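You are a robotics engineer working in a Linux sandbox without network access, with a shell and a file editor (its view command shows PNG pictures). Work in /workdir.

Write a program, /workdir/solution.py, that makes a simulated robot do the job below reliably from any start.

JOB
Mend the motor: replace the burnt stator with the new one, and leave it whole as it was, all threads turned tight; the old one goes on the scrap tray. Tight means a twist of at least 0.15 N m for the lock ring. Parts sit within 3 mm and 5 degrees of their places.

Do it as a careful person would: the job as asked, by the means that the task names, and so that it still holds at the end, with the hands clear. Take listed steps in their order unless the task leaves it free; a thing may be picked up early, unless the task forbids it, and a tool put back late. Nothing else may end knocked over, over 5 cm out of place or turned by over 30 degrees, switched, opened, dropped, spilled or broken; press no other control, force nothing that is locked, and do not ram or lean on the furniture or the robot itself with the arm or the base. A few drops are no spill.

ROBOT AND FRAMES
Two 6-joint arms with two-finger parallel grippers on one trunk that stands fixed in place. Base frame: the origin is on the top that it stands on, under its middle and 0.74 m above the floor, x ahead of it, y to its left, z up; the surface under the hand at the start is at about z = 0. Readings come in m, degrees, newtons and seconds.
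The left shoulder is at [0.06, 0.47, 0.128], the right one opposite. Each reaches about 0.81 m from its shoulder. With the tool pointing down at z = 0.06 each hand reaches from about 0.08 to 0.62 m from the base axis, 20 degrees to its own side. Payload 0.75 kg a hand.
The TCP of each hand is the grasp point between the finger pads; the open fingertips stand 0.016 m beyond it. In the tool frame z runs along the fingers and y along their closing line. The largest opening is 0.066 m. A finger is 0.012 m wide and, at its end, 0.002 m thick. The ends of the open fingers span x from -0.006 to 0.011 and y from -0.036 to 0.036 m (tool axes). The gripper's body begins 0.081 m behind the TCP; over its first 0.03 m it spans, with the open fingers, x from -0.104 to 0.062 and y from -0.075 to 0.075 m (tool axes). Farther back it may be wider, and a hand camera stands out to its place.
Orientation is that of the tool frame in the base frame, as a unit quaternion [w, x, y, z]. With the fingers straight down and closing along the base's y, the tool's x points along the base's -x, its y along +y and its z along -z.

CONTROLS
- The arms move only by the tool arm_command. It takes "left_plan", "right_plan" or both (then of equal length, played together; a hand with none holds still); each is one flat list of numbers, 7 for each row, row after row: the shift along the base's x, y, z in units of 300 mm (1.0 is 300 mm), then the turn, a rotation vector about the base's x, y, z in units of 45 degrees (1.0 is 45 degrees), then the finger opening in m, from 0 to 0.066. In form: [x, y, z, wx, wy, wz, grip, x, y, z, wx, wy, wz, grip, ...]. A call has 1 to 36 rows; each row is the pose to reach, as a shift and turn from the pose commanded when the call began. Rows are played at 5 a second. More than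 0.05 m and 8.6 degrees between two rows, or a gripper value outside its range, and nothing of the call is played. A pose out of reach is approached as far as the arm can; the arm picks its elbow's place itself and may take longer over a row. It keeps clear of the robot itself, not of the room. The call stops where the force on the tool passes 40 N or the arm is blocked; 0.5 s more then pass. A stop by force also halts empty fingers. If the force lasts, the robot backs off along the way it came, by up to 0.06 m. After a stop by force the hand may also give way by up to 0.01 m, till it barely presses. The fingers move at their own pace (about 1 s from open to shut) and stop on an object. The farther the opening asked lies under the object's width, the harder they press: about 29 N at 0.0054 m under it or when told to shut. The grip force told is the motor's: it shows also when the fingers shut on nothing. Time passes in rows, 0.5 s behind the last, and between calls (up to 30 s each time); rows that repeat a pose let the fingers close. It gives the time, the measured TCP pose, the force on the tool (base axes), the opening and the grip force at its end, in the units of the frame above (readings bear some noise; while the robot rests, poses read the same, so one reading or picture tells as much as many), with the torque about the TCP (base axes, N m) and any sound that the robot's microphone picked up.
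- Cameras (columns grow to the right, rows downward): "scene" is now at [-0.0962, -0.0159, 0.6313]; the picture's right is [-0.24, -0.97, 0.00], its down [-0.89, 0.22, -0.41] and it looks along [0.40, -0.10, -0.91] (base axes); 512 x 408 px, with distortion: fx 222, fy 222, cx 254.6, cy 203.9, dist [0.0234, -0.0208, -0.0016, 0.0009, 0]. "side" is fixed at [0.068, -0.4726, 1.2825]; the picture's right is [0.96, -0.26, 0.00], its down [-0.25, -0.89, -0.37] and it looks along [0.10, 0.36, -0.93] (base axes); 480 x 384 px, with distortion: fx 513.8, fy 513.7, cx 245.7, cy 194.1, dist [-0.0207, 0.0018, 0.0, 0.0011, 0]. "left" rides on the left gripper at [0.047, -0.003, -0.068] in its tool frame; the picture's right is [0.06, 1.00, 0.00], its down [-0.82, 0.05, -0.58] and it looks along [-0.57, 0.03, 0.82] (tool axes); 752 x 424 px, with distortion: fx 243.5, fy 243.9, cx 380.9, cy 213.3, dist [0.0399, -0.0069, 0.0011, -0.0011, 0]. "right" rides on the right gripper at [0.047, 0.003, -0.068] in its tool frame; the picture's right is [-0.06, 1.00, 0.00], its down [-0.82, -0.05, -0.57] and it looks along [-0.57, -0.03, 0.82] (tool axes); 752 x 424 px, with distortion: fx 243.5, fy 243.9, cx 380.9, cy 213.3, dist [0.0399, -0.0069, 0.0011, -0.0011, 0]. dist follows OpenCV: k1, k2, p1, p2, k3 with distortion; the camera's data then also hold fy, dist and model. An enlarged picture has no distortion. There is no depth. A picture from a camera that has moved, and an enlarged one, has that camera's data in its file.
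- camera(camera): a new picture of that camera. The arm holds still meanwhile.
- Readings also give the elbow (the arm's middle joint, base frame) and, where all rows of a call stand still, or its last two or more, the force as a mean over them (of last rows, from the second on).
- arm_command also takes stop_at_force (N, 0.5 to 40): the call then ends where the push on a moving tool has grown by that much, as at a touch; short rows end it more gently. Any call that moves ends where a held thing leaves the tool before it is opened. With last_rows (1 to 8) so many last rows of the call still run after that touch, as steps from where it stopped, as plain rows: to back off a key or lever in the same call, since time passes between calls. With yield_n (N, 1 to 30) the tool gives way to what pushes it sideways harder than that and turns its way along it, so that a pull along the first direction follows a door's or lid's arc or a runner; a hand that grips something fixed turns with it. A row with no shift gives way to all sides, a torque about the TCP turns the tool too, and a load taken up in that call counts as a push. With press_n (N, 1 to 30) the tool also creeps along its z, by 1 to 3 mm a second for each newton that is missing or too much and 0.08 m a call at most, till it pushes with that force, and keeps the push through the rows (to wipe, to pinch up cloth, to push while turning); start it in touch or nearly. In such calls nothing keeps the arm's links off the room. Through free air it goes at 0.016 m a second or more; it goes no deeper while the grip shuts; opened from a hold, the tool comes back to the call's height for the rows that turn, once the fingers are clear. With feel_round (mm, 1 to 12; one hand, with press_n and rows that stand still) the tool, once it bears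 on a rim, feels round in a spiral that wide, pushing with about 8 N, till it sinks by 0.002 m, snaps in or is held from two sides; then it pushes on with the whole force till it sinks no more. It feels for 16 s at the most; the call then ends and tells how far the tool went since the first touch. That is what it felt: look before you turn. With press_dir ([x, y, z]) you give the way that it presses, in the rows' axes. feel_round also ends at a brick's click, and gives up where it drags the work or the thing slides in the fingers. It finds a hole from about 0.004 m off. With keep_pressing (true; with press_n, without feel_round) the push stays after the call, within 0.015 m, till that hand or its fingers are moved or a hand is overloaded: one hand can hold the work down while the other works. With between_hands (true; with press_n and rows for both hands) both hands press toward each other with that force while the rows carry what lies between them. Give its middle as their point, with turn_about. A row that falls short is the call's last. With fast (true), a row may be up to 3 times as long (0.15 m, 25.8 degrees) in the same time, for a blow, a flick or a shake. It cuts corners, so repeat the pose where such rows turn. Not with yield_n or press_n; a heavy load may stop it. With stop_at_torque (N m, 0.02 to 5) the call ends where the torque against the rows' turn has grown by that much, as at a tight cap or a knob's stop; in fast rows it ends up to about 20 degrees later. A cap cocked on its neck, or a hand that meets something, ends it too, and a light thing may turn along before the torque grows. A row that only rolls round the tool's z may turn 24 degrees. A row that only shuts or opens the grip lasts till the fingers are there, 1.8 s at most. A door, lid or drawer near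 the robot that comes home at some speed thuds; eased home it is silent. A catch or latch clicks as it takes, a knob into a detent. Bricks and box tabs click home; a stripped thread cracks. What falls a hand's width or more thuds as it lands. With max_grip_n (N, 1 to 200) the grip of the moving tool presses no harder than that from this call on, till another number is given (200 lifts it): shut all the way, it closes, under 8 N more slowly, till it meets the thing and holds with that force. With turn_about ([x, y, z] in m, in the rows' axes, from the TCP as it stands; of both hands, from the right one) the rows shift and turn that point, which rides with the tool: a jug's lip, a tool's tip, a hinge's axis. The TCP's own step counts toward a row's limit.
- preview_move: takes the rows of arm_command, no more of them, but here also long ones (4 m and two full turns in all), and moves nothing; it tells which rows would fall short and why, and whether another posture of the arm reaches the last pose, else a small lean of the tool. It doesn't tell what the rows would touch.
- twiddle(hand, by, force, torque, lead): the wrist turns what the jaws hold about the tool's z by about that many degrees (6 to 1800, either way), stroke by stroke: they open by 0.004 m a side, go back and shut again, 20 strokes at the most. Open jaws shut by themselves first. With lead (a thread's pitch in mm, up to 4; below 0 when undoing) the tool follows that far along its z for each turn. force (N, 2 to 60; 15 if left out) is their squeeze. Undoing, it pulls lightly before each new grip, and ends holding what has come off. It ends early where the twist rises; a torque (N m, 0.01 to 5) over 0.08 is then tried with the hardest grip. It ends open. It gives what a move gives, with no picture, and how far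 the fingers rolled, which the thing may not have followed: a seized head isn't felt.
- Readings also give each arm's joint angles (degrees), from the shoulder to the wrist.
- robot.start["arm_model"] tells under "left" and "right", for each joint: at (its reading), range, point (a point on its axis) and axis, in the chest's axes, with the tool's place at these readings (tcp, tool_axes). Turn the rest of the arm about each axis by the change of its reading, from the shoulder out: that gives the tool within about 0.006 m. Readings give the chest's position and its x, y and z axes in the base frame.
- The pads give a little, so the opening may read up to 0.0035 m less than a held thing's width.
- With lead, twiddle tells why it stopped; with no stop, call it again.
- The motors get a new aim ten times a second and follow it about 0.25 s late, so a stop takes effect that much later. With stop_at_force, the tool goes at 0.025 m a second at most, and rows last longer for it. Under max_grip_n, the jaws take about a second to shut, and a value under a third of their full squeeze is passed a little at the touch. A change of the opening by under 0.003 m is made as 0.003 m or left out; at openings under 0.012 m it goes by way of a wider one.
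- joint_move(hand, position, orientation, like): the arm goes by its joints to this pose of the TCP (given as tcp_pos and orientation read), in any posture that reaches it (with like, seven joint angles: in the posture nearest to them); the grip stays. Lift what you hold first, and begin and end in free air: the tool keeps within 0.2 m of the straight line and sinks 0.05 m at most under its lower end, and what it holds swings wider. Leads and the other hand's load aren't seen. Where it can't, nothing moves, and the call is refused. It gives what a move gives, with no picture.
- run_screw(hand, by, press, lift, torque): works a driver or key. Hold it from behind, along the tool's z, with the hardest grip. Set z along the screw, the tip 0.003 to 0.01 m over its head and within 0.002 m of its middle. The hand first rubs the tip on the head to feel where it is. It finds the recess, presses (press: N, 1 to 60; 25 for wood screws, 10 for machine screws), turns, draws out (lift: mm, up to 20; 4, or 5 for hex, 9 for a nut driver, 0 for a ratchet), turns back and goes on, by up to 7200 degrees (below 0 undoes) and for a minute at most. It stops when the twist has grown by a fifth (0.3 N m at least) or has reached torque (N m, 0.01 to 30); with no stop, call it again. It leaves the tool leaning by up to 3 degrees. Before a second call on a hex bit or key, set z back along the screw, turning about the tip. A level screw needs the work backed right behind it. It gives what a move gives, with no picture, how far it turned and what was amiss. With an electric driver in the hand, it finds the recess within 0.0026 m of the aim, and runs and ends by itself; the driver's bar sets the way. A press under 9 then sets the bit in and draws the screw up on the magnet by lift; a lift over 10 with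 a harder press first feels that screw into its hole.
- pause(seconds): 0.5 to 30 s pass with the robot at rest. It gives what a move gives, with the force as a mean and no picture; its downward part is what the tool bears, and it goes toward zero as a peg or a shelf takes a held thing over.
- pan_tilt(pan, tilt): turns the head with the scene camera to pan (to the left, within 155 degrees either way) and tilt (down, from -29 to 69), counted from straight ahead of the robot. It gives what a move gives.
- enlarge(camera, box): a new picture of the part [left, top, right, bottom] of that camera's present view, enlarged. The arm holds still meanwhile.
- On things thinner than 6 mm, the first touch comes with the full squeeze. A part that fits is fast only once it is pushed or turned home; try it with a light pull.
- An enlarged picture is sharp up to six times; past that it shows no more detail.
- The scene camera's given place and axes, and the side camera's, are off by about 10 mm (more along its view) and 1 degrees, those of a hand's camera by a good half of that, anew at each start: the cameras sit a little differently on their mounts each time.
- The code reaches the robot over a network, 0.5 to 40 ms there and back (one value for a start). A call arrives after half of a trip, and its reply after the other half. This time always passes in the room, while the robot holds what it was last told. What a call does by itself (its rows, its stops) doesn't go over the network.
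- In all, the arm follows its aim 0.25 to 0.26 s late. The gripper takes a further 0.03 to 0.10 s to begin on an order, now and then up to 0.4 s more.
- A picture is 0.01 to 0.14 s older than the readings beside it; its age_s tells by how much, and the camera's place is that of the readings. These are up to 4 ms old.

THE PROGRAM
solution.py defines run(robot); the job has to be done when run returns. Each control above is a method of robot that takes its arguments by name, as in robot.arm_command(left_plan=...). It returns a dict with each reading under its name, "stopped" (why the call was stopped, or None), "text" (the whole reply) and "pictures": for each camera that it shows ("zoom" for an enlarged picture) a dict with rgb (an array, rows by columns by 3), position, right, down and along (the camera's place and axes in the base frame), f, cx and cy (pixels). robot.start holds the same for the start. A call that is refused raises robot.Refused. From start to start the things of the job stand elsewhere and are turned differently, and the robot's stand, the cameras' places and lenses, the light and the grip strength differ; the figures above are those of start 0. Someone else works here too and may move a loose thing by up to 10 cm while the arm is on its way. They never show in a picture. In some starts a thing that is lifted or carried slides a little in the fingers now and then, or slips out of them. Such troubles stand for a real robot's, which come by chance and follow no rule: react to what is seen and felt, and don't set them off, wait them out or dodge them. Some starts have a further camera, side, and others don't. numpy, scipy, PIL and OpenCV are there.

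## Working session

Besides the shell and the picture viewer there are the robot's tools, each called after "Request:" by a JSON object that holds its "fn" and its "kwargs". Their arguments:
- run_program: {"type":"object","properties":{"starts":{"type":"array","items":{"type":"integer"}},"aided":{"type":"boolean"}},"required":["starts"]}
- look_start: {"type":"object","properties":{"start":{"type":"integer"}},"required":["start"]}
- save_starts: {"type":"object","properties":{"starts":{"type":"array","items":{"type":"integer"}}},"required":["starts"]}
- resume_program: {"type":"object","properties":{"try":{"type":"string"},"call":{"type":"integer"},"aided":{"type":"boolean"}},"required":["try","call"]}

Start 0 reads:
time: 0.0
left_tcp_pos: [0.3145, 0.1613, 0.248]
left_orientation: [-0.007, 0.002, 1.0, 0.009]
left_ft_force: [-1.4, -0.4, -0.2]
left_torque: [-0.04, 0.01, -0.02]
left_grip_width: 0.0659
left_grip_force: 0.0
left_joint angles: [50.5, 9.1, 0.0, 74.6, 0.0, 97.6, 50.2]
left_elbow: [0.1269, 0.3879, 0.4148]
right_tcp_pos: [0.3318, -0.119, 0.2478]
right_orientation: [-0.006, -0.005, 1.0, -0.008]
right_ft_force: [-0.1, -1.0, 1.0]
right_torque: [-0.03, 0.02, 0.01]
right_grip_width: 0.0659
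right_grip_force: 0.0
right_joint angles: [52.2, 18.7, 0.0, 60.8, 0.1, 101.6, 51.6]
right_elbow: [0.1541, -0.349, 0.3931]
chest position: [-0.0, 0.0, 0.128]
chest axes: [[1.0, 0.0004, 0.0], [-0.0004, 1.0, 0.0], [0.0, 0.0, 1.0]]
head pan, tilt: [-13.9, 65.9]
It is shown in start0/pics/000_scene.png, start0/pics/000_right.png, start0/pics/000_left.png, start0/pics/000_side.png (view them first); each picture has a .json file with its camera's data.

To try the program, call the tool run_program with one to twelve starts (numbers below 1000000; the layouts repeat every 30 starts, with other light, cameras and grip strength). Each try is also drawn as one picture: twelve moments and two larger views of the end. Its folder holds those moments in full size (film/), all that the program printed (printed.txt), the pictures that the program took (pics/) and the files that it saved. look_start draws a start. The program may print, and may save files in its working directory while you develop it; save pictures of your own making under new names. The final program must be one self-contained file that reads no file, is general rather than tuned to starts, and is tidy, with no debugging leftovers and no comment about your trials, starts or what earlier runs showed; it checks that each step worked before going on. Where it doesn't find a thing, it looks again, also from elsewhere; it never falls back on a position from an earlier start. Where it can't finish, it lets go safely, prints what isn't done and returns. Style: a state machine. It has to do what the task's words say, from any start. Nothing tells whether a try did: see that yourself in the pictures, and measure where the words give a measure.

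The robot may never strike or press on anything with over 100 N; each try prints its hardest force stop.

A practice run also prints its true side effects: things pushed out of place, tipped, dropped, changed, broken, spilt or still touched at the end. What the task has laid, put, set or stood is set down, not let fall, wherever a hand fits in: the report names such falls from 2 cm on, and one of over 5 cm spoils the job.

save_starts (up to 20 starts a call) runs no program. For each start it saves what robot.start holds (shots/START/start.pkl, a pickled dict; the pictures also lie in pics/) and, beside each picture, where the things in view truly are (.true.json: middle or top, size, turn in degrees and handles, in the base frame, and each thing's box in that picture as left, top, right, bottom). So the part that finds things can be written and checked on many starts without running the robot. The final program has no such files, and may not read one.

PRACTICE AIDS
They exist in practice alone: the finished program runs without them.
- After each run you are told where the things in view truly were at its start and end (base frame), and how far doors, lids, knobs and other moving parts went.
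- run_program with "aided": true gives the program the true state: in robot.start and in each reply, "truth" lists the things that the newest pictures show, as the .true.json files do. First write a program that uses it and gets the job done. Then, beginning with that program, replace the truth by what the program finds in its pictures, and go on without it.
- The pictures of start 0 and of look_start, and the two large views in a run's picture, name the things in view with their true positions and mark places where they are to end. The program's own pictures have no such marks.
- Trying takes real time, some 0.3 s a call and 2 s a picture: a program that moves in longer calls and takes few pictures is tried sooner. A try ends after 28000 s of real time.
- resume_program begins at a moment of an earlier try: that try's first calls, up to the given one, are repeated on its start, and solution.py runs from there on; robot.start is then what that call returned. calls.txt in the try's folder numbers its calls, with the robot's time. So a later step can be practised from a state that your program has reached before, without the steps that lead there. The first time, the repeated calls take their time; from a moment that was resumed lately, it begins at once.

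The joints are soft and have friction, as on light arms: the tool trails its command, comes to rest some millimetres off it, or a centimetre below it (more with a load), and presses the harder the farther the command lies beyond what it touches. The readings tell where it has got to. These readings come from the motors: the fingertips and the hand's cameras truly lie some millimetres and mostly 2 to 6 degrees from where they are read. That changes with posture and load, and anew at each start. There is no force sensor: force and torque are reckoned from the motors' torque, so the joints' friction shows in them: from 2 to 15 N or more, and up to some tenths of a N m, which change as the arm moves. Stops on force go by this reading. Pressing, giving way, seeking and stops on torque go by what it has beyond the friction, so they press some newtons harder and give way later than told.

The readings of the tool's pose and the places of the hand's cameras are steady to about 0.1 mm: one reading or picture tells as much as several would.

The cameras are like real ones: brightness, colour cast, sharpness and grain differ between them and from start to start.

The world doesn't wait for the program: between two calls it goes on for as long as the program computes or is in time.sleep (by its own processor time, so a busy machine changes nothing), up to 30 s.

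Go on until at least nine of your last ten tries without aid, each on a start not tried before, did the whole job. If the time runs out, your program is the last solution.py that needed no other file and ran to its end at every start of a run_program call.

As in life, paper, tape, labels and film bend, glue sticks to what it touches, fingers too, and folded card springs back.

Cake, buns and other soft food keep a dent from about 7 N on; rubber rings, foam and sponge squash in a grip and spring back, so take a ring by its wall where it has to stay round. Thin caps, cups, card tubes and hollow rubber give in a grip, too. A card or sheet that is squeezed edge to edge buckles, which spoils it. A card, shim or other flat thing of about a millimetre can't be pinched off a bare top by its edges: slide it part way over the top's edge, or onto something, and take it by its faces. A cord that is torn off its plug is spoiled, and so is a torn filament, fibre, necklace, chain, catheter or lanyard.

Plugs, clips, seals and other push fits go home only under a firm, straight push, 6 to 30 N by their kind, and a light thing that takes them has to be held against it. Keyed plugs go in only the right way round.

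```bash
cd /workdir; ls -laR . | head -50; cat start0/pics/*.json; nproc; free -g; python3 -c "import cv2, scipy, numpy; print(cv2.__version__, scipy.__version__, numpy.__version__)"; pip list 2>/dev/null
```

```text
.:
total 16
drwxr-xr-x  4 agent agent 4096 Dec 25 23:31 .
drwxr-xr-x 22 root  root  4096 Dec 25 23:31 ..
drwxr-xr-x  2 agent agent 4096 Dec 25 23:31 pics
drwxr-xr-x  3 agent agent 4096 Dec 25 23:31 start0

./pics:
total 8
drwxr-xr-x 2 agent agent 4096 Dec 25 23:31 .
drwxr-xr-x 4 agent agent 4096 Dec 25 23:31 ..

./start0:
total 12
drwxr-xr-x 3 agent agent 4096 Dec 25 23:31 .
drwxr-xr-x 4 agent agent 4096 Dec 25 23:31 ..
drwxr-xr-x 2 agent agent 4096 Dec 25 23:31 pics

./start0/pics:
total 1452
drwxr-xr-x 2 agent agent   4096 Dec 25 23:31 .
drwxr-xr-x 3 agent agent   4096 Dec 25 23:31 ..
-rw-r--r-- 1 agent agent    276 Jan  1  1970 000_left.json
-rw-r--r-- 1 agent agent 436196 Jan  1  1970 000_left.png
-rw-r--r-- 1 agent agent    279 Jan  1  1970 000_right.json
-rw-r--r-- 1 agent agent 401957 Jan  1  1970 000_right.png
-rw-r--r-- 1 agent agent    278 Jan  1  1970 000_scene.json
-rw-r--r-- 1 agent agent 319319 Jan  1  1970 000_scene.png
-rw-r--r-- 1 agent agent    273 Jan  1  1970 000_side.json
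-rw-r--r-- 1 agent agent 297972 Jan  1  1970 000_side.png
{"position": [0.2686, 0.1578, 0.3168], "right": [-0.0548, 0.9984, 0.0172], "down": [0.8239, 0.0355, 0.5655], "along": [0.564, 0.0452, -0.8245], "f": 243.5, "cx": 380.9, "cy": 213.3, "fy": 243.9, "dist": [0.0399, -0.0069, 0.0011, -0.0011, 0], "model": "radial", "age_s": 0.025}{"position": [0.2857, -0.1149, 0.3157], "right": [0.0493, 0.9986, -0.0169], "down": [0.824, -0.0311, 0.5658], "along": [0.5646, -0.0418, -0.8243], "f": 243.5, "cx": 380.9, "cy": 213.3, "fy": 243.9, "dist": [0.0399, -0.0069, 0.0011, -0.0011, 0], "model": "radial", "age_s": 0.037}{"position": [-0.0962, -0.0159, 0.6313], "right": [-0.2396, -0.9709, 0.0], "down": [-0.8864, 0.2188, -0.408], "along": [0.3962, -0.0978, -0.913], "f": 222.0, "cx": 254.6, "cy": 203.9, "fy": 222.0, "dist": [0.0234, -0.0208, -0.0016, 0.0009, 0], "model": "radial", "age_s": 0.047}{"position": [0.068, -0.4726, 1.2825], "right": [0.9644, -0.2643, 0.0], "down": [-0.2451, -0.8941, -0.3748], "along": [0.0991, 0.3615, -0.9271], "f": 513.8, "cx": 245.7, "cy": 194.1, "fy": 513.7, "dist": [-0.0207, 0.0018, 0.0, 0.0011, 0], "model": "radial", "age_s": 0.022}2
               total        used        free      shared  buff/cache   available
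Mem:               3           0           3           0           0           3
Swap:              0           0           0
4.12.0 1.16.1 2.3.5
```

View /workdir/start0/pics/000_scene.png

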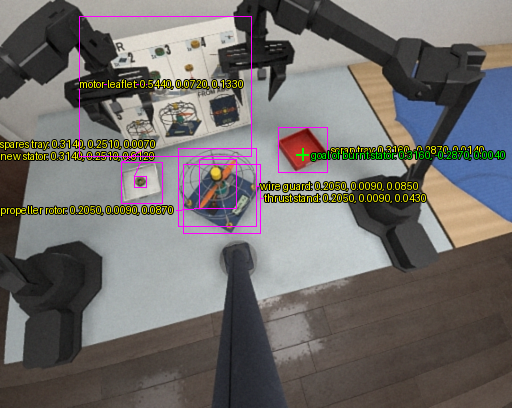

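View /workdir/start0/pics/000_right.png

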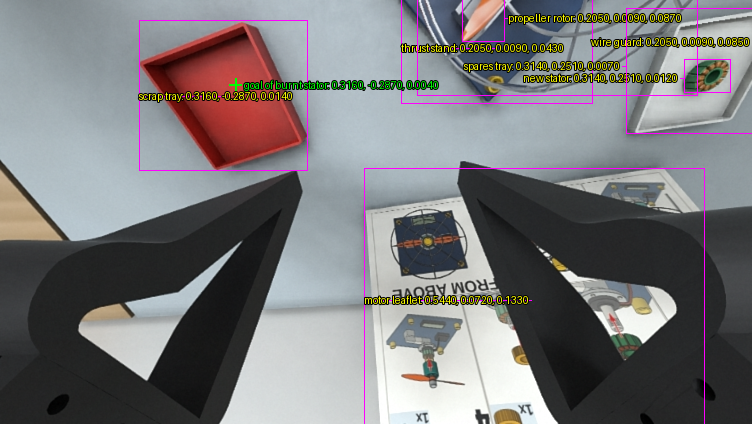

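View /workdir/start0/pics/000_left.png

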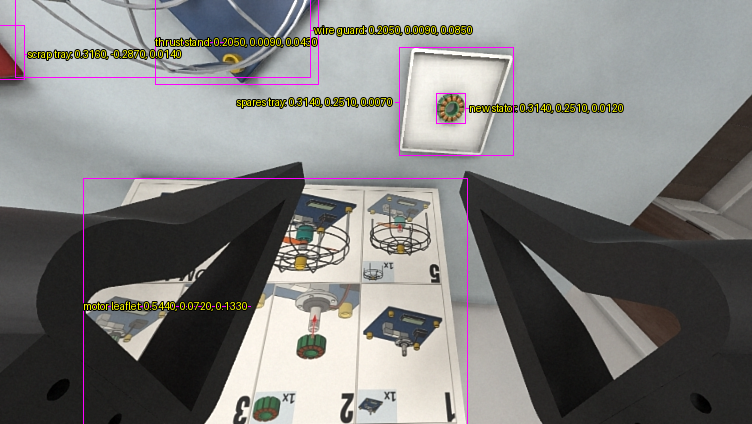

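View /workdir/start0/pics/000_side.png

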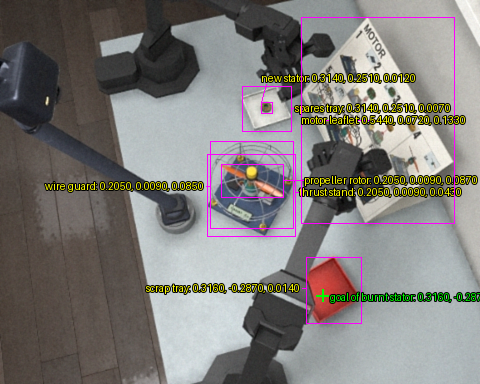

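Request:
{"fn": "save_starts", "kwargs": {"starts": [0,1,2,3,4,5,6,7,8,9,10,11,12,13,14,15,16,17,18,19]}}

```text
shots/0: start.pkl, pics/000_scene.true.json, pics/000_right.true.json, pics/000_left.true.json, pics/000_side.true.json
shots/1: start.pkl, pics/000_scene.true.json, pics/000_right.true.json, pics/000_left.true.json, pics/000_side.true.json
shots/2: start.pkl, pics/000_scene.true.json, pics/000_right.true.json, pics/000_left.true.json, pics/000_side.true.json
shots/3: start.pkl, pics/000_scene.true.json, pics/000_right.true.json, pics/000_left.true.json, pics/000_side.true.json
shots/4: start.pkl, pics/000_scene.true.json, pics/000_right.true.json, pics/000_left.true.json, pics/000_side.true.json
shots/5: start.pkl, pics/000_scene.true.json, pics/000_right.true.json, pics/000_left.true.json, pics/000_side.true.json
shots/6: start.pkl, pics/000_scene.true.json, pics/000_right.true.json, pics/000_left.true.json, pics/000_side.true.json
shots/7: start.pkl, pics/000_scene.true.json, pics/000_right.true.json, pics/000_left.true.json, pics/000_side.true.json
shots/8: start.pkl, pics/000_scene.true.json, pics/000_right.true.json, pics/000_left.true.json, pics/000_side.true.json
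shots/9: start.pkl, pics/000_scene.true.json, pics/000_right.true.json, pics/000_left.true.json, pics/000_side.true.json
shots/10: start.pkl, pics/000_scene.true.json, pics/000_right.true.json, pics/000_left.true.json, pics/000_side.true.json
shots/11: start.pkl, pics/000_scene.true.json, pics/000_right.true.json, pics/000_left.true.json, pics/000_side.true.json
shots/12: start.pkl, pics/000_scene.true.json, pics/000_right.true.json, pics/000_left.true.json, pics/000_side.true.json
shots/13: start.pkl, pics/000_scene.true.json, pics/000_right.true.json, pics/000_left.true.json, pics/000_side.true.json
shots/14: start.pkl, pics/000_scene.true.json, pics/000_right.true.json, pics/000_left.true.json, pics/000_side.true.json
shots/15: start.pkl, pics/000_scene.true.json, pics/000_right.true.json, pics/000_left.true.json, pics/000_side.true.json
shots/16: start.pkl, pics/000_scene.true.json, pics/000_right.true.json, pics/000_left.true.json, pics/000_side.true.json
shots/17: start.pkl, pics/000_scene.true.json, pics/000_right.true.json, pics/000_left.true.json, pics/000_side.true.json
shots/18: start.pkl, pics/000_scene.true.json, pics/000_right.true.json, pics/000_left.true.json, pics/000_side.true.json
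shots/19: start.pkl, pics/000_scene.true.json, pics/000_right.true.json, pics/000_left.true.json, pics/000_side.true.json
```

```bash
cd /workdir; cat > solution.py <<'EOF'
import numpy as np
from PIL import Image
def run(robot):
    s = robot.start
    for k,v in s.items():
        if k!='pictures': print(k, v)
    r = robot.arm_command(left_plan=sum([[-0.05*i/3,0.15*i,0,0,0,0,0.066] for i in range(1,6)],[]), right_plan=sum([[-0.05*i/3,-0.15*i,0,0,0,0,0.066] for i in range(1,6)],[]))
    print({k:v for k,v in r.items() if k!='pictures'})
    print(r['pictures'].keys())
    r = robot.pan_tilt(pan=5, tilt=40)
    print(r['text'])
    r = robot.camera(camera='scene')
    print(r['text'])
    r = robot.enlarge(camera='scene', box=[156,120,356,280])
    print(r['text'])
    print({k:(v if k!='rgb' else v.shape) for k,v in r['pictures']['zoom'].items()})
    for b in ([170,140,255,208],[235,140,320,208],[170,190,255,258],[235,190,320,258]):
        r = robot.enlarge(camera='scene', box=b)
EOF
```

```text
(no output)
```

Request:
{"fn": "run_program", "kwargs": {"starts": [0], "aided": true}}

```text
start 0: the program ran to its end; ended at 3 s after 8 calls; force stops 0; side effects: none; picture: runs/002_start0/film.png
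truly, at the start (base frame, m): thrust stand middle [0.205, 0.009, 0.043], turned -43.0 degrees; new stator middle [0.314, 0.251, 0.012], turned -85.0 degrees; propeller rotor middle [0.205, 0.009, 0.087], turned -43.0 degrees; wire guard middle [0.205, 0.009, 0.085], turned -43.0 degrees; scrap tray top [0.316, -0.287, 0.004], turned -76.0 degrees; spares tray middle [0.314, 0.251, 0.007], turned -85.0 degrees; motor leaflet middle [0.544, 0.072, 0.133], turned -84.0 degrees; scrap tray middle [0.316, -0.287, 0.014], turned -76.0 degrees
truly, at the end (base frame, m): thrust stand middle [0.205, 0.009, 0.043], turned -43.0 degrees; new stator middle [0.314, 0.251, 0.012], turned -85.0 degrees; propeller rotor middle [0.205, 0.009, 0.087], turned -43.0 degrees; wire guard middle [0.205, 0.009, 0.085], turned -43.0 degrees; scrap tray top [0.316, -0.287, 0.004], turned -76.0 degrees; scrap tray middle [0.316, -0.287, 0.014], turned -76.0 degrees; spares tray middle [0.314, 0.251, 0.007], turned -85.0 degrees; motor leaflet middle [0.544, 0.072, 0.133], turned -84.0 degrees
, 101.1, 0.0, 94.7, 26.5], 'right_elbow': [0.0431, -0.4789, 0.4331], "left joints allow a turn about the tool's z of": [190.0, -150.0], "right joints allow a turn about the tool's z of": [150.0, -200.0], 'chest position': [-0.0, 0.0, 0.128], 'chest axes': [[1.0, 0.0, 0.0], [0.0, 1.0, 0.0], [0.0, 0.0, 1.0]], 'head pan, tilt': [-13.9, 65.9], 'truth': [{'name': 'thrust stand', 'centre': [0.205, 0.009, 0.043], 'size': [0.172, 0.172, 0.086], 'yaw': -43.0, 'tilt': 0, 'foot_top_z': [0.0, 0.086]}, {'name': 'new stator', 'centre': [0.314, 0.251, 0.012], 'size': [0.031, 0.031, 0.015], 'yaw': -85.0, 'tilt': 0, 'foot_top_z': [0.004, 0.019]}, {'name': 'propeller rotor', 'centre': [0.205, 0.009, 0.087], 'size':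 [0.178, 0.038, 0.053], 'yaw': -43.0, 'tilt': 0, 'foot_top_z': [0.06, 0.113]}, {'name': 'wire guard', 'centre': [0.205, 0.009, 0.085], 'size': [0.207, 0.207, 0.146], 'yaw': -43.0, 'tilt': 0, 'foot_top_z': [0.012, 0.158]}, {'name': 'scrap tray', 'top': [0.316, -0.287, 0.004], 'size': [0.11, 0.11], 'yaw': -76.0}, {'name': 'scrap tray', 'centre': [0.316, -0.287, 0.014], 'size': [0.12, 0.12, 0.028], 'yaw': -76.0, 'tilt': 0, 'foot_top_z': [0.0, 0.028]}, {'name': 'spares tray', 'centre': [0.314, 0.251, 0.007], 'size': [0.11, 0.11, 0.013], 'yaw': -85.0, 'tilt': 0, 'foot_top_z': [0.0, 0.013]}, {'name': 'motor leaflet', 'centre': [0.544, 0.072, 0.133], 'size': [0.42, 0.193, 0.265], 'yaw': -84.0, 'tilt': 0, 'foot_top_z': [0.0, 0.265]}]}
dict_keys([])
time: 2.9
left_tcp_pos: [0.292, 0.3859, 0.2528]
left_orientation: [-0.005, 0.001, 1.0, 0.004]
left_ft_force: [3.7, -2.0, 3.1]
left_torque: [0.0, -0.09, 0.06]
left_grip_width: 0.0659
left_grip_force: 0.1
left_joint angles: [20.1, -20.6, 0.0, 106.3, -0.2, 95.1, 19.9]
left_elbow: [0.013, 0.487, 0.4301]
right_tcp_pos: [0.3055, -0.3452, 0.2519]
right_orientation: [-0.009, -0.005, 1.0, -0.004]
right_ft_force: [3.5, 2.9, 2.3]
right_torque: [-0.04, 0.08, -0.09]
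right_grip_width: 0.0659
right_grip_force: 0.0
right_joint angles: [26.9, -15.0, 0.0, 101.5, 0.0, 94.7, 26.4]
right_elbow: [0.042, -0.4788, 0.433]
chest position: [-0.0, 0.0, 0.128]
chest axes: [[1.0, 0.0, 0.0], [0.0, 1.0, 0.0], [0.0, 0.0, 1.0]]
head pan, tilt: [5.0, 40.0]
taken
2.57 times; it has an f, cx and cy of its own
{'position': array([-0.0637,  0.0084,  0.6687]), 'right': array([ 0.0878, -0.9961,  0.    ]), 'down': array([-0.6399, -0.0564, -0.7664]), 'along': array([ 0.7634,  0.0673, -0.6424]), 'f': 569.9, 'cx': 252.5, 'cy': 214.2, 'age_s': 0.029, 'rgb': (410, 512, 3)}
```

```bash
cd /workdir; ls -R runs/002_start0; cat runs/002_start0/printed.txt | head -c 7000; cat runs/002_start0/calls.txt; cat shots/0/pics/000_scene.true.json
```

```text
runs/002_start0:
calls.txt
film
film.png
pics
printed.txt
solution.py

runs/002_start0/film:
00_0s.png
01_0s.png
02_0s.png
03_3s.png
04_3s.png
05_3s.png
06_3s.png
07_3s.png
08_3s.png
09_3s.png
10_3s.png
11_3s.png

runs/002_start0/pics:
000_left.json
000_left.png
000_right.json
000_right.png
000_scene.json
000_scene.png
000_side.json
000_side.png
003_scene.json
003_scene.png
004_zoom.json
004_zoom.png
005_zoom.json
005_zoom.png
006_zoom.json
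006_zoom.png
007_zoom.json
007_zoom.png
008_zoom.json
008_zoom.png
stopped None
text time: 0.0
left_tcp_pos: [0.3145, 0.1613, 0.248]
left_orientation: [-0.007, 0.002, 1.0, 0.009]
left_ft_force: [-1.4, -0.4, -0.2]
left_torque: [-0.04, 0.01, -0.02]
left_grip_width: 0.0659
left_grip_force: 0.0
left_joint angles: [50.5, 9.1, 0.0, 74.6, 0.0, 97.6, 50.2]
left_elbow: [0.1269, 0.3879, 0.4148]
right_tcp_pos: [0.3318, -0.119, 0.2478]
right_orientation: [-0.006, -0.005, 1.0, -0.008]
right_ft_force: [-0.1, -1.0, 1.0]
right_torque: [-0.03, 0.02, 0.01]
right_grip_width: 0.0659
right_grip_force: 0.0
right_joint angles: [52.2, 18.7, 0.0, 60.8, 0.1, 101.6, 51.6]
right_elbow: [0.1541, -0.349, 0.3931]
chest position: [-0.0, 0.0, 0.128]
chest axes: [[1.0, 0.0004, 0.0], [-0.0004, 1.0, 0.0], [0.0, 0.0, 1.0]]
head pan, tilt: [-13.9, 65.9]
time 0.0
left_tcp_pos [0.3145, 0.1613, 0.248]
left_orientation [-0.007, 0.002, 1.0, 0.009]
left_ft_force [-1.4, -0.4, -0.2]
left_torque [-0.04, 0.01, -0.02]
left_grip_width 0.0659
left_grip_force 0.0
left_joint angles [50.5, 9.1, 0.0, 74.6, 0.0, 97.6, 50.2]
left_elbow [0.1269, 0.3879, 0.4148]
right_tcp_pos [0.3318, -0.119, 0.2478]
right_orientation [-0.006, -0.005, 1.0, -0.008]
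right_ft_force [-0.1, -1.0, 1.0]
right_torque [-0.03, 0.02, 0.01]
right_grip_width 0.0659
right_grip_force 0.0
right_joint angles [52.2, 18.7, 0.0, 60.8, 0.1, 101.6, 51.6]
right_elbow [0.1541, -0.349, 0.3931]
chest position [-0.0, 0.0, 0.128]
chest axes [[1.0, 0.0004, 0.0], [-0.0004, 1.0, 0.0], [0.0, 0.0, 1.0]]
head pan, tilt [-13.9, 65.9]
truth [{'name': 'thrust stand', 'centre': [0.205, 0.009, 0.043], 'size': [0.172, 0.172, 0.086], 'yaw': -43.0, 'tilt': 0, 'foot_top_z': [0.0, 0.086]}, {'name': 'new stator', 'centre': [0.314, 0.251, 0.012], 'size': [0.031, 0.031, 0.015], 'yaw': -85.0, 'tilt': 0, 'foot_top_z': [0.004, 0.019]}, {'name': 'propeller rotor', 'centre': [0.205, 0.009, 0.087], 'size': [0.178, 0.038, 0.053], 'yaw': -43.0, 'tilt': 0, 'foot_top_z': [0.06, 0.113]}, {'name': 'wire guard', 'centre': [0.205, 0.009, 0.085], 'size': [0.207, 0.207, 0.146], 'yaw': -43.0, 'tilt': 0, 'foot_top_z': [0.012, 0.158]}, {'name': 'scrap tray', 'top': [0.316, -0.287, 0.004], 'size': [0.11, 0.11], 'yaw': -76.0}, {'name': 'spares tray', 'centre': [0.314, 0.251, 0.007], 'size': [0.11, 0.11, 0.013], 'yaw': -85.0, 'tilt': 0, 'foot_top_z': [0.0, 0.013]}, {'name': 'motor leaflet', 'centre': [0.544, 0.072, 0.133], 'size': [0.42, 0.193, 0.265], 'yaw': -84.0, 'tilt': 0, 'foot_top_z': [0.0, 0.265]}, {'name': 'scrap tray', 'centre': [0.316, -0.287, 0.014], 'size': [0.12, 0.12, 0.028], 'yaw': -76.0, 'tilt': 0, 'foot_top_z': [0.0, 0.028]}]
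arm_model {'left': {'at': [50.5, 9.12, 0.0, 74.59, -0.02, 97.57, 50.21], 'range': [[-175.0, 175.0], [-104.0, 70.0], [0.0, 0.0], [2.0, 178.0], [-175.0, 175.0], [-105.0, 126.0], [-175.0, 175.0]], 'point': [[0.06, 0.47, -0.048], [0.06, 0.47, 0.0], [0.06, 0.47, 0.0], [0.1276, 0.3879, 0.2868], [0.2541, 0.2346, 0.3087], [0.3173, 0.1579, 0.3197], [0.3159, 0.1597, 0.215]], 'axis': [[0.0, 0.0, -1.0], [0.7716, 0.6361, 0.0], [0.0, 0.0, 0.0], [0.7716, 0.6361, 0.0], [-0.6323, 0.767, -0.1096], [0.7716, 0.6361, 0.0004], [0.0139, -0.0174, 0.9998]], 'slides': [False, False, False, False, False, False, False], 'tcp': [0.3146, 0.1613, 0.12], 'tool_axes': [[-0.9999, 0.0042, 0.0131], [0.0044, 0.9998, 0.0173], [-0.0131, 0.0174, -0.9998]]}, 'right': {'at': [52.24, 18.7, 0.0, 60.85, 0.06, 101.6, 51.59], 'range': [[-175.0, 175.0], [-104.0, 70.0], [0.0, 0.0], [2.0, 178.0], [-175.0, 175.0], [-105.0, 126.0], [-175.0, 175.0]], 'point': [[0.06, -0.47, -0.048], [0.06, -0.47, 0.0], [0.06, -0.47, 0.0], [0.1535, -0.3494, 0.2651], [0.2739, -0.1939, 0.3014], [0.3341, -0.1161, 0.3195], [0.3328, -0.1177, 0.2148]], 'axis': [[0.0, 0.0, 1.0], [-0.7905, 0.6124, 0.0], [0.0, 0.0, 0.0], [-0.7905, 0.6124, 0.0], [0.6023, 0.7774, 0.1814], [-0.7907, 0.6123, 0.001], [-0.013, -0.0152, -0.9998]], 'slides': [False, False, False, False, False, False, False], 'tcp': [0.3316, -0.1192, 0.1198], 'tool_axes': [[-0.9999, -0.0106, 0.0124], [-0.0108, 0.9998, -0.0151], [-0.0122, -0.0152, -0.9998]]}}
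{'stopped': None, 'text': "time: 1.6\nleft_tcp_pos: [0.2931, 0.3855, 0.2529]\nleft_orientation: [-0.004, -0.001, 1.0, 0.004]\nleft_ft_force: [3.4, -2.2, 2.2]\nleft_torque: [-0.02, -0.1, 0.07]\nleft_grip_width: 0.0659\nleft_grip_force: 0.0\nleft_joint angles: [20.1, -20.4, 0.0, 106.1, -0.2, 95.0, 20.1]\nleft_elbow: [0.0139, 0.4869, 0.4301]\nright_tcp_pos: [0.3068, -0.3445, 0.253]\nright_orientation: [-0.008, -0.004, 1.0, -0.004]\nright_ft_force: [4.5, 2.3, 2.1]\nright_torque: [0.08, 0.03, -0.09]\nright_grip_width: 0.0659\nright_grip_force: 0.1\nright_joint angles: [26.9, -14.8, 0.0, 101.1, 0.0, 94.7, 26.5]\nright_elbow: [0.0431, -0.4789, 0.4331]\nleft joints allow a turn about the tool's z of: [190.0, -150.0]\nright joints allow a turn about the tool's z of: [150.0, -200.0]\nchest position: [-0.0, 0.0, 0.128]\nchest axes: [[1.0, 0.0, 0.0], [0.0, 1.0, 0.0], [0.0, 0.0, 1.0]]\nhead pan, tilt: [-13.9, 65.9]", 'time': 1.6, 'left_tcp_pos': [0.2931, 0.3855, 0.2529], 'left_orientation': [-0.004, -0.001, 1.0, 0.004], 'left_ft_force': [3.4, -2.2, 2.2], 'left_torque': [-0.02, -0.1, 0.07], 'left_grip_width': 0.0659, 'left_grip_force': 0.0, 'left_joint angles': [20.1, -20.4, 0.0, 106.1, -0.2, 95.0, 20.1], 'left_elbow': [0.0139, 0.4869, 0.4301], 'right_tcp_pos': [0.3068, -0.3445, 0.253], 'right_orientation': [-0.008, -0.004, 1.0, -0.004], 'right_ft_force': [4.5, 2.3, 2.1], 'right_torque': [0.08, 0.03, -0.09], 'right_grip_width': 0.0659, 'right_grip_force': 0.1, 'right_joint angles': [26.9, -14.8, 0.0, 101.1, 0.0, 94.7, 26.5], 'right_elbow': [0.0431, -0.4789, 0.4331], "left joints allow a turn about the tool's z of": [190.0, -150.0], "right joints allow a turn about the tool's z of": [150.0, -200.0], 'chest position': [-0.0, 0.0, 0.128], 'chest axes': [[1.0, 0.0, 0.0], [0.0, 1.0, 0.0],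 [0.0, 0.0, 1.0]], 'head pan, tilt': [-13.9, 65.9], 'truth': [{'name': 'thrust stand', 'centre': [0.205, 0.009, 0.043], 'size': [0.172, 0.172, 0.086], 'yaw': -43.0, 'tilt': 0, 'foot_top_z': [0.0, 0.086]}, {'name': 'new stator', 'centre': [0.314, 0.251, 0.012], 'size': [0.031, 0.031, 0.015], 'yaw': -85.0, 'tilt': 0, 'foot_top_z': [0.004, 0.019]}, {'name': 'propeller rotor', 'centre': [0.205, 0.009, 0.087], 'size': [0.178, 0.038, 0.053], 'yaw': -43.0, 'tilt': 0, 'foot_top_z': [0.06, 0.113]}, {'name': 'wire guard', 'centre': [0.205, 0.009, 0.085], 'size': [0.207, 0.207, 0.146], 'yaw': -43.0, 'tilt': 0, 'foot_top_z': [0.012, 0.158]}, {'name': 'scrap tray', 'top': [0.316, -0.287, 0.004], 'size': [0.11, 0.11], 'yaw': -76.0}, {'name': 'scrap tray', 'centre': [0.316, -0.287, 0.014], 'size': [0.12, 0.12, 0.028], 'yaw': -76.0, 'tilt': 0, 'foot_top_z': [0.0, 0.028]}, {'name': 'spares tray', 'centre': [0.314, 0.251, 0.007], 'size': [0.11, 0.11, 0.013], 'yaw': -85.0, 'tilt': 0, 'foot_top_z': [0.0, 0.013]}, {'name': 'motor leaflet', 'centre': [0.544, 0.072, 0.133], 'size': [0.42, 0.193, 0.265], 'yaw': -84.0, 'tilt': 0, 'foot_top_z': [0.0, 0.265]}]}
dict1 1.6 s arm_command
2 2.9 s pan_tilt
3 2.9 s camera
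4 3.0 s enlarge
5 3.0 s enlarge
6 3.0 s enlarge
7 3.0 s enlarge
8 3.1 s enlarge
{"time_s": 0.0, "things": [{"name": "thrust stand", "centre": [0.205, 0.009, 0.043], "size": [0.172, 0.172, 0.086], "yaw": -43.0, "tilt": 0, "foot_top_z": [0.0, 0.086], "box": [183, 164, 260, 233]}, {"name": "new stator", "centre": [0.314, 0.251, 0.012], "size": [0.031, 0.031, 0.015], "yaw": -85.0, "tilt": 0, "foot_top_z": [0.004, 0.019], "box": [134, 176, 146, 187]}, {"name": "propeller rotor", "centre": [0.205, 0.009, 0.087], "size": [0.178, 0.038, 0.053], "yaw": -43.0, "tilt": 0, "foot_top_z": [0.06, 0.113], "box": [199, 159, 236, 208]}, {"name": "wire guard", "centre": [0.205, 0.009, 0.085], "size": [0.207, 0.207, 0.146], "yaw": -43.0, "tilt": 0, "foot_top_z": [0.012, 0.158], "box": [178, 148, 256, 226]}, {"name": "scrap tray", "top": [0.316, -0.287, 0.004], "size": [0.11, 0.11], "yaw": -76.0}, {"name": "spares tray", "centre": [0.314, 0.251, 0.007], "size": [0.11, 0.11, 0.013], "yaw": -85.0, "tilt": 0, "foot_top_z": [0.0, 0.013], "box": [121, 162, 162, 203]}, {"name": "motor leaflet", "centre": [0.544, 0.072, 0.133], "size": [0.42, 0.193, 0.265], "yaw": -84.0, "tilt": 0, "foot_top_z": [0.0, 0.265], "box": [79, 16, 251, 156]}, {"name": "scrap tray", "centre": [0.316, -0.287, 0.014], "size": [0.12, 0.12, 0.028], "yaw": -76.0, "tilt": 0, "foot_top_z": [0.0, 0.028], "box": [278, 127, 327, 172]}]}
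```

View /workdir/runs/002_start0/film.png

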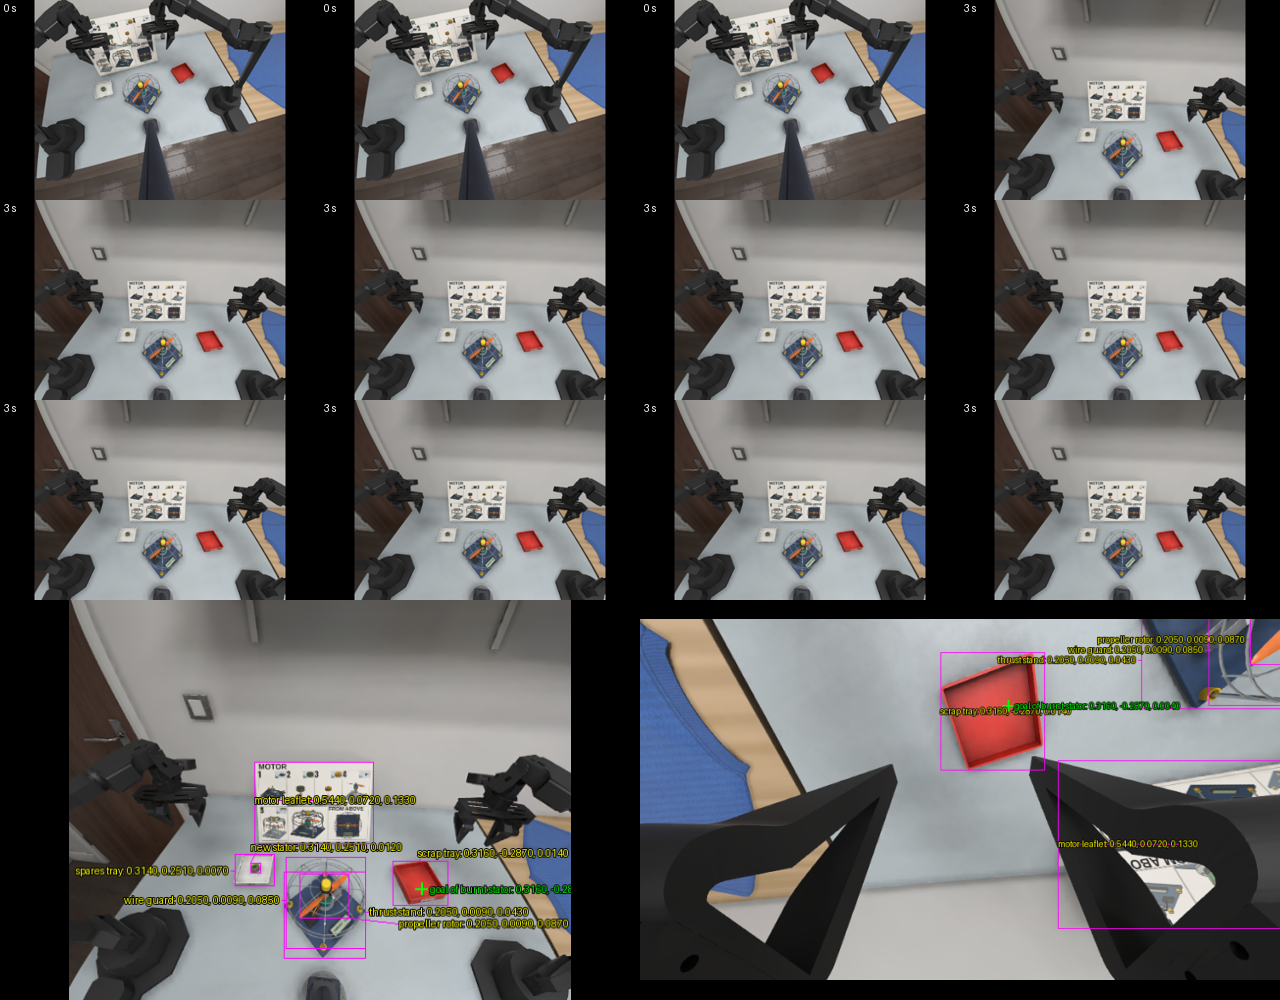

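```bash
cd /workdir; cat > montage.py <<'EOF'
import sys, cv2, numpy as np
def montage(files, out, cols=2, w=None):
    ims=[cv2.imread(f) if isinstance(f,str) else f for f in files]
    if w: ims=[cv2.resize(i,(w,int(i.shape[0]*w/i.shape[1])),interpolation=cv2.INTER_AREA if i.shape[1]>w else cv2.INTER_CUBIC) for i in ims]
    H=max(i.shape[0] for i in ims); W=max(i.shape[1] for i in ims)
    rows=(len(ims)+cols-1)//cols
    M=np.zeros((rows*H,cols*W,3),np.uint8)
    for k,i in enumerate(ims):
        r,c=divmod(k,cols); M[r*H:r*H+i.shape[0],c*W:c*W+i.shape[1]]=i
        if isinstance(files[k],str):
            cv2.putText(M,'/'.join(files[k].split('/')[-3::2]),(c*W+3,r*H+12),0,0.4,(0,255,255),1)
    cv2.imwrite(out,M)
if __name__=='__main__':
    out=sys.argv[1]; cols=int(sys.argv[2]); w=int(sys.argv[3]) or None
    montage(sys.argv[4:],out,cols,w)
EOF
mkdir -p v; python3 montage.py v/a.png 2 0 runs/002_start0/pics/00[5-8]_zoom.png
```

```text
(no output)
```

View /workdir/v/a.png

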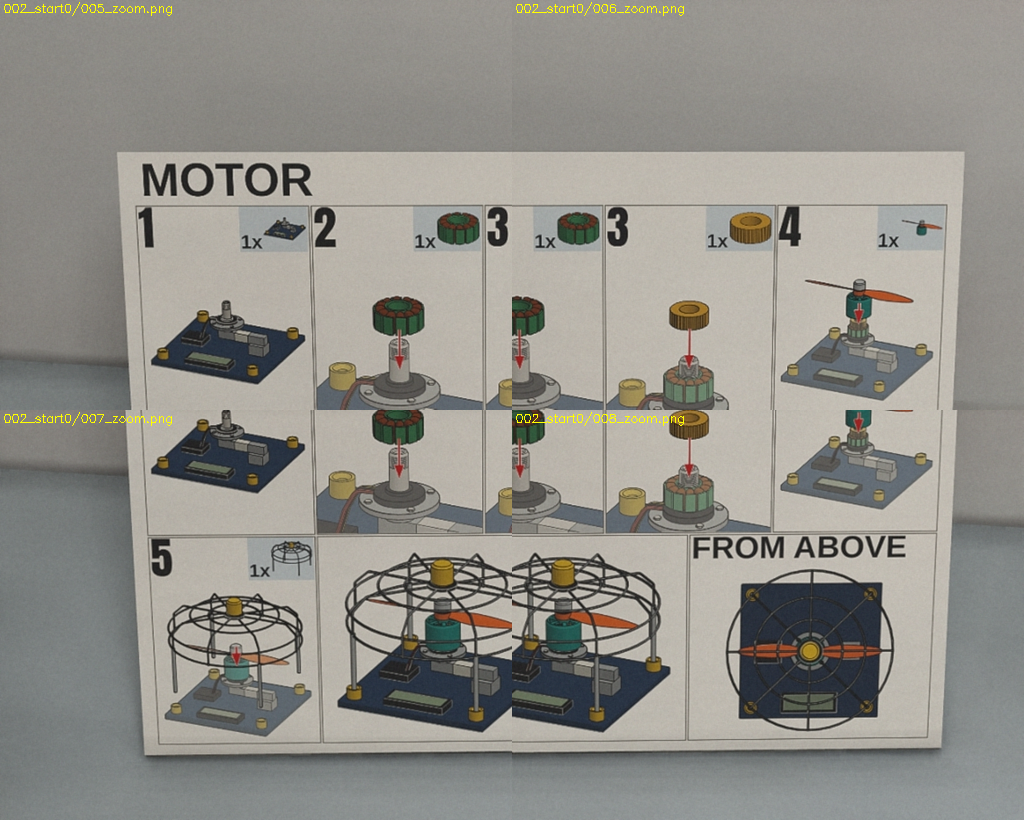

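```bash
cd /workdir; python3 montage.py v/a.png 4 400 $(for i in $(seq 0 19); do echo shots/$i/pics/000_scene.png; done); python3 - <<'EOF'
import json,pickle,glob
for i in range(20):
    d={}
    for f in glob.glob(f'shots/{i}/pics/*.true.json'):
        for t in json.load(open(f))['things']:
            if 'centre' in t: d[t['name']]=t
    s=pickle.load(open(f'shots/{i}/start.pkl','rb'))
    print(i, s['head pan, tilt'], list(s['pictures']), s['left_tcp_pos'], s['right_tcp_pos'])
    print('   ', ' | '.join(f"{k.split()[-1] if 'tray' not in k else k[:5]} {t['centre']} {t['yaw']}" for k,t in sorted(d.items())))
    print('   ', [ (t['size']) for k,t in sorted(d.items())] if i<4 else '')
EOF
```

```text
0 [-13.9, 65.9] ['scene', 'right', 'left', 'side'] [0.3145, 0.1613, 0.248] [0.3318, -0.119, 0.2478]
    leaflet [0.544, 0.072, 0.133] -84.0 | stator [0.314, 0.251, 0.012] -85.0 | rotor [0.205, 0.009, 0.087] -43.0 | scrap [0.316, -0.287, 0.014] -76.0 | spare [0.314, 0.251, 0.007] -85.0 | stand [0.205, 0.009, 0.043] -43.0 | guard [0.205, 0.009, 0.085] -43.0
    [[0.42, 0.193, 0.265], [0.031, 0.031, 0.015], [0.178, 0.038, 0.053], [0.12, 0.12, 0.028], [0.11, 0.11, 0.013], [0.172, 0.172, 0.086], [0.207, 0.207, 0.146]]
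1 [-14.1, 58.8] ['scene', 'right', 'left', 'side'] [0.2742, 0.0927, 0.2805] [0.316, -0.1567, 0.2485]
    stator [0.255, -0.013, 0.069] -128.0 | ring [0.255, -0.013, 0.08] -128.0 | leaflet [0.544, 0.068, 0.133] -86.0 | stator [0.308, 0.231, 0.012] -76.0 | rotor [0.255, -0.013, 0.087] -128.0 | scrap [0.297, -0.264, 0.014] -81.0 | spare [0.308, 0.231, 0.007] -76.0 | stand [0.255, -0.013, 0.043] -128.0 | guard [0.255, -0.013, 0.085] -128.0
    [[0.031, 0.031, 0.015], [0.024, 0.024, 0.009], [0.42, 0.193, 0.265], [0.031, 0.031, 0.015], [0.178, 0.038, 0.053], [0.12, 0.12, 0.028], [0.11, 0.11, 0.013], [0.172, 0.172, 0.086], [0.207, 0.207, 0.146]]
2 [-2.3, 59.5] ['scene', 'right', 'left', 'side'] [0.3025, 0.1848, 0.2722] [0.3355, -0.1056, 0.2469]
    stator [0.26, 0.059, 0.069] -76.0 | ring [0.26, 0.059, 0.08] -76.0 | leaflet [0.566, -0.033, 0.133] -96.0 | stator [0.365, 0.297, 0.012] -54.0 | rotor [0.26, 0.059, 0.087] -76.0 | scrap [0.313, -0.227, 0.014] -74.0 | spare [0.365, 0.297, 0.007] -54.0 | stand [0.26, 0.059, 0.043] -76.0 | guard [0.26, 0.059, 0.085] -76.0
    [[0.031, 0.031, 0.015], [0.024, 0.024, 0.009], [0.42, 0.193, 0.265], [0.031, 0.031, 0.015], [0.178, 0.038, 0.053], [0.12, 0.12, 0.028], [0.11, 0.11, 0.013], [0.172, 0.172, 0.086], [0.207, 0.207, 0.146]]
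3 [-8.5, 64.8] ['scene', 'right', 'left', 'side'] [0.3047, 0.1798, 0.2937] [0.3288, -0.1277, 0.2769]
    leaflet [0.458, 0.126, 0.133] -89.0 | stator [0.184, 0.227, 0.012] -78.0 | rotor [0.198, 0.006, 0.087] -94.0 | scrap [0.219, -0.198, 0.014] -89.0 | spare [0.184, 0.227, 0.007] -78.0 | stand [0.198, 0.006, 0.043] -94.0 | guard [0.198, 0.006, 0.085] -94.0
    [[0.42, 0.193, 0.265], [0.031, 0.031, 0.015], [0.178, 0.038, 0.053], [0.12, 0.12, 0.028], [0.11, 0.11, 0.013], [0.172, 0.172, 0.086], [0.207, 0.207, 0.146]]
4 [-8.4, 64.4] ['scene', 'right', 'left', 'side'] [0.3378, 0.1028, 0.2473] [0.3117, -0.1653, 0.2489]
    ring [0.197, -0.001, 0.08] -83.0 | leaflet [0.528, 0.026, 0.133] -79.0 | stator [0.301, 0.214, 0.012] -96.0 | rotor [0.197, -0.001, 0.087] -83.0 | scrap [0.275, -0.26, 0.014] -110.0 | spare [0.301, 0.214, 0.007] -96.0 | stand [0.197, -0.001, 0.043] -83.0 | guard [0.197, -0.001, 0.085] -83.0
    
5 [-10.0, 58.0] ['scene', 'right', 'left', 'side'] [0.3486, 0.0538, 0.2468] [0.3879, -0.3391, 0.2489]
    leaflet [0.465, -0.042, 0.133] -82.0 | stator [0.226, 0.239, 0.012] -58.0 | rotor [0.194, -0.05, 0.087] -103.0 | scrap [0.217, -0.336, 0.014] -71.0 | spare [0.226, 0.239, 0.007] -58.0 | stand [0.194, -0.05, 0.043] -103.0 | guard [0.194, -0.05, 0.085] -103.0
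    
6 [-11.7, 63.5] ['scene', 'right', 'left', 'side'] [0.3001, 0.4694, 0.3129] [0.3071, -0.2847, 0.3185]
    leaflet [0.476, -0.152, 0.133] -92.0 | stator [0.347, 0.223, 0.012] -73.0 | rotor [0.204, -0.094, 0.087] -100.0 | scrap [0.262, -0.297, 0.014] -84.0 | spare [0.347, 0.223, 0.007] -73.0 | stand [0.204, -0.094, 0.043] -100.0 | guard [0.204, -0.094, 0.085] -100.0
    
7 [-2.2, 62.8] ['scene', 'right', 'left', 'side'] [0.3053, 0.1799, 0.2999] [0.3425, -0.0799, 0.2466]
    leaflet [0.53, 0.089, 0.133] -87.0 | stator [0.284, 0.249, 0.012] -75.0 | rotor [0.192, 0.038, 0.087] -82.0 | scrap [0.317, -0.202, 0.014] -107.0 | spare [0.284, 0.249, 0.007] -75.0 | stand [0.192, 0.038, 0.043] -82.0 | guard [0.192, 0.038, 0.085] -82.0
    
8 [1.2, 57.6] ['scene', 'right', 'left', 'side'] [0.3435, 0.082, 0.2467] [0.3067, -0.1742, 0.2485]
    stator [0.243, -0.026, 0.069] -114.0 | ring [0.243, -0.026, 0.08] -114.0 | leaflet [0.539, 0.035, 0.133] -83.0 | stator [0.295, 0.237, 0.012] -72.0 | rotor [0.243, -0.026, 0.087] -114.0 | scrap [0.367, -0.334, 0.014] -83.0 | spare [0.295, 0.237, 0.007] -72.0 | stand [0.243, -0.026, 0.043] -114.0 | guard [0.243, -0.026, 0.085] -114.0
    
9 [-9.9, 68.8] ['scene', 'right', 'left', 'side'] [0.3462, 0.0704, 0.247] [0.3484, -0.2309, 0.249]
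    ring [0.221, -0.063, 0.08] -103.0 | leaflet [0.484, -0.07, 0.133] -87.0 | stator [0.255, 0.213, 0.012] -96.0 | rotor [0.221, -0.063, 0.087] -103.0 | scrap [0.25, -0.29, 0.014] -124.0 | spare [0.255, 0.213, 0.007] -96.0 | stand [0.221, -0.063, 0.043] -103.0 | guard [0.221, -0.063, 0.085] -103.0
    
10 [11.0, 58.4] ['scene', 'right', 'left', 'side'] [0.3057, 0.1787, 0.2749] [0.2805, -0.0647, 0.2882]
    stator [0.26, 0.037, 0.069] -93.0 | ring [0.26, 0.037, 0.08] -93.0 | leaflet [0.516, -0.086, 0.133] -93.0 | stator [0.275, 0.28, 0.012] -125.0 | rotor [0.26, 0.037, 0.087] -93.0 | scrap [0.287, -0.206, 0.014] -98.0 | spare [0.275, 0.28, 0.007] -125.0 | stand [0.26, 0.037, 0.043] -93.0 | guard [0.26, 0.037, 0.085] -93.0
    
11 [-6.6, 57.2] ['scene', 'right', 'left', 'side'] [0.3228, 0.1451, 0.2708] [0.329, -0.1268, 0.2481]
    ring [0.285, -0.005, 0.08] -140.0 | leaflet [0.554, -0.074, 0.133] -89.0 | stator [0.352, 0.252, 0.012] -65.0 | rotor [0.285, -0.005, 0.087] -140.0 | scrap [0.278, -0.267, 0.014] -51.0 | spare [0.352, 0.252, 0.007] -65.0 | stand [0.285, -0.005, 0.043] -140.0 | guard [0.285, -0.005, 0.085] -140.0
    
12 [5.5, 62.4] ['scene', 'right', 'left', 'side'] [0.2805, 0.2165, 0.3015] [0.2853, -0.0367, 0.2463]
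    leaflet [0.466, 0.085, 0.133] -91.0 | stator [0.247, 0.282, 0.012] -76.0 | rotor [0.196, 0.067, 0.087] -110.0 | scrap [0.212, -0.177, 0.014] -86.0 | spare [0.247, 0.282, 0.007] -76.0 | stand [0.196, 0.067, 0.043] -110.0 | guard [0.196, 0.067, 0.085] -110.0
    
13 [-5.9, 57.9] ['scene', 'right', 'left', 'side'] [0.2858, 0.0421, 0.2727] [0.3365, -0.2487, 0.2783]
    stator [0.306, -0.054, 0.069] -102.0 | ring [0.306, -0.054, 0.08] -102.0 | leaflet [0.558, -0.03, 0.133] -87.0 | stator [0.343, 0.178, 0.012] -109.0 | rotor [0.306, -0.054, 0.087] -102.0 | scrap [0.288, -0.309, 0.014] -73.0 | spare [0.343, 0.178, 0.007] -109.0 | stand [0.306, -0.054, 0.043] -102.0 | guard [0.306, -0.054, 0.085] -102.0
    
14 [4.0, 58.4] ['scene', 'right', 'left', 'side'] [0.3337, 0.2527, 0.2836] [0.3398, -0.0906, 0.2472]
    leaflet [0.542, 0.094, 0.133] -95.0 | stator [0.337, 0.332, 0.012] -109.0 | rotor [0.263, 0.073, 0.087] -122.0 | scrap [0.38, -0.225, 0.014] -102.0 | spare [0.337, 0.332, 0.007] -109.0 | stand [0.263, 0.073, 0.043] -122.0 | guard [0.263, 0.073, 0.085] -122.0
    
15 [-10.6, 58.0] ['scene', 'right', 'left', 'side'] [0.2853, 0.0387, 0.2468] [0.2873, -0.2064, 0.2805]
    stator [0.25, -0.041, 0.069] -58.0 | ring [0.25, -0.041, 0.08] -58.0 | leaflet [0.549, -0.009, 0.133] -86.0 | stator [0.305, 0.226, 0.012] -104.0 | rotor [0.25, -0.041, 0.087] -58.0 | scrap [0.263, -0.338, 0.014] -119.0 | spare [0.305, 0.226, 0.007] -104.0 | stand [0.25, -0.041, 0.043] -58.0 | guard [0.25, -0.041, 0.085] -58.0
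    
16 [-6.8, 62.6] ['scene', 'right', 'left', 'side'] [0.3036, 0.1811, 0.2487] [0.3385, -0.0966, 0.2476]
    ring [0.202, 0.023, 0.08] -115.0 | leaflet [0.464, 0.005, 0.133] -88.0 | stator [0.24, 0.258, 0.012] -98.0 | rotor [0.202, 0.023, 0.087] -115.0 | scrap [0.168, -0.249, 0.014] -122.0 | spare [0.24, 0.258, 0.007] -98.0 | stand [0.202, 0.023, 0.043] -115.0 | guard [0.202, 0.023, 0.085] -115.0
    
17 [-10.2, 53.4] ['scene', 'right', 'left', 'side'] [0.3446, 0.0751, 0.2466] [0.3178, -0.1523, 0.2485]
    stator [0.29, -0.036, 0.069] -142.0 | ring [0.29, -0.036, 0.08] -142.0 | leaflet [0.564, 0.057, 0.133] -89.0 | stator [0.33, 0.23, 0.012] -110.0 | rotor [0.29, -0.036, 0.087] -142.0 | scrap [0.443, -0.311, 0.014] -106.0 | spare [0.33, 0.23, 0.007] -110.0 | stand [0.29, -0.036, 0.043] -142.0 | guard [0.29, -0.036, 0.085] -142.0
    
18 [0.8, 58.6] ['scene', 'right', 'left', 'side'] [0.2898, 0.2039, 0.2751] [0.3501, -0.0466, 0.238]
    ring [0.26, 0.052, 0.08] -42.0 | leaflet [0.585, 0.072, 0.133] -81.0 | stator [0.34, 0.321, 0.012] -115.0 | rotor [0.26, 0.052, 0.087] -42.0 | scrap [0.358, -0.233, 0.014] -105.0 | spare [0.34, 0.321, 0.007] -115.0 | stand [0.26, 0.052, 0.043] -42.0 | guard [0.26, 0.052, 0.085] -42.0
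    
19 [-6.7, 62.3] ['scene', 'right', 'left', 'side'] [0.3464, 0.0685, 0.2468] [0.2861, -0.2087, 0.3013]
    stator [0.227, -0.067, 0.069] -73.0 | ring [0.227, -0.067, 0.08] -73.0 | leaflet [0.503, -0.083, 0.133] -96.0 | stator [0.285, 0.229, 0.012] -95.0 | rotor [0.227, -0.067, 0.087] -73.0 | scrap [0.293, -0.324, 0.014] -94.0 | spare [0.285, 0.229, 0.007] -95.0 | stand [0.227, -0.067, 0.043] -73.0 | guard [0.227, -0.067, 0.085] -73.0
    
```

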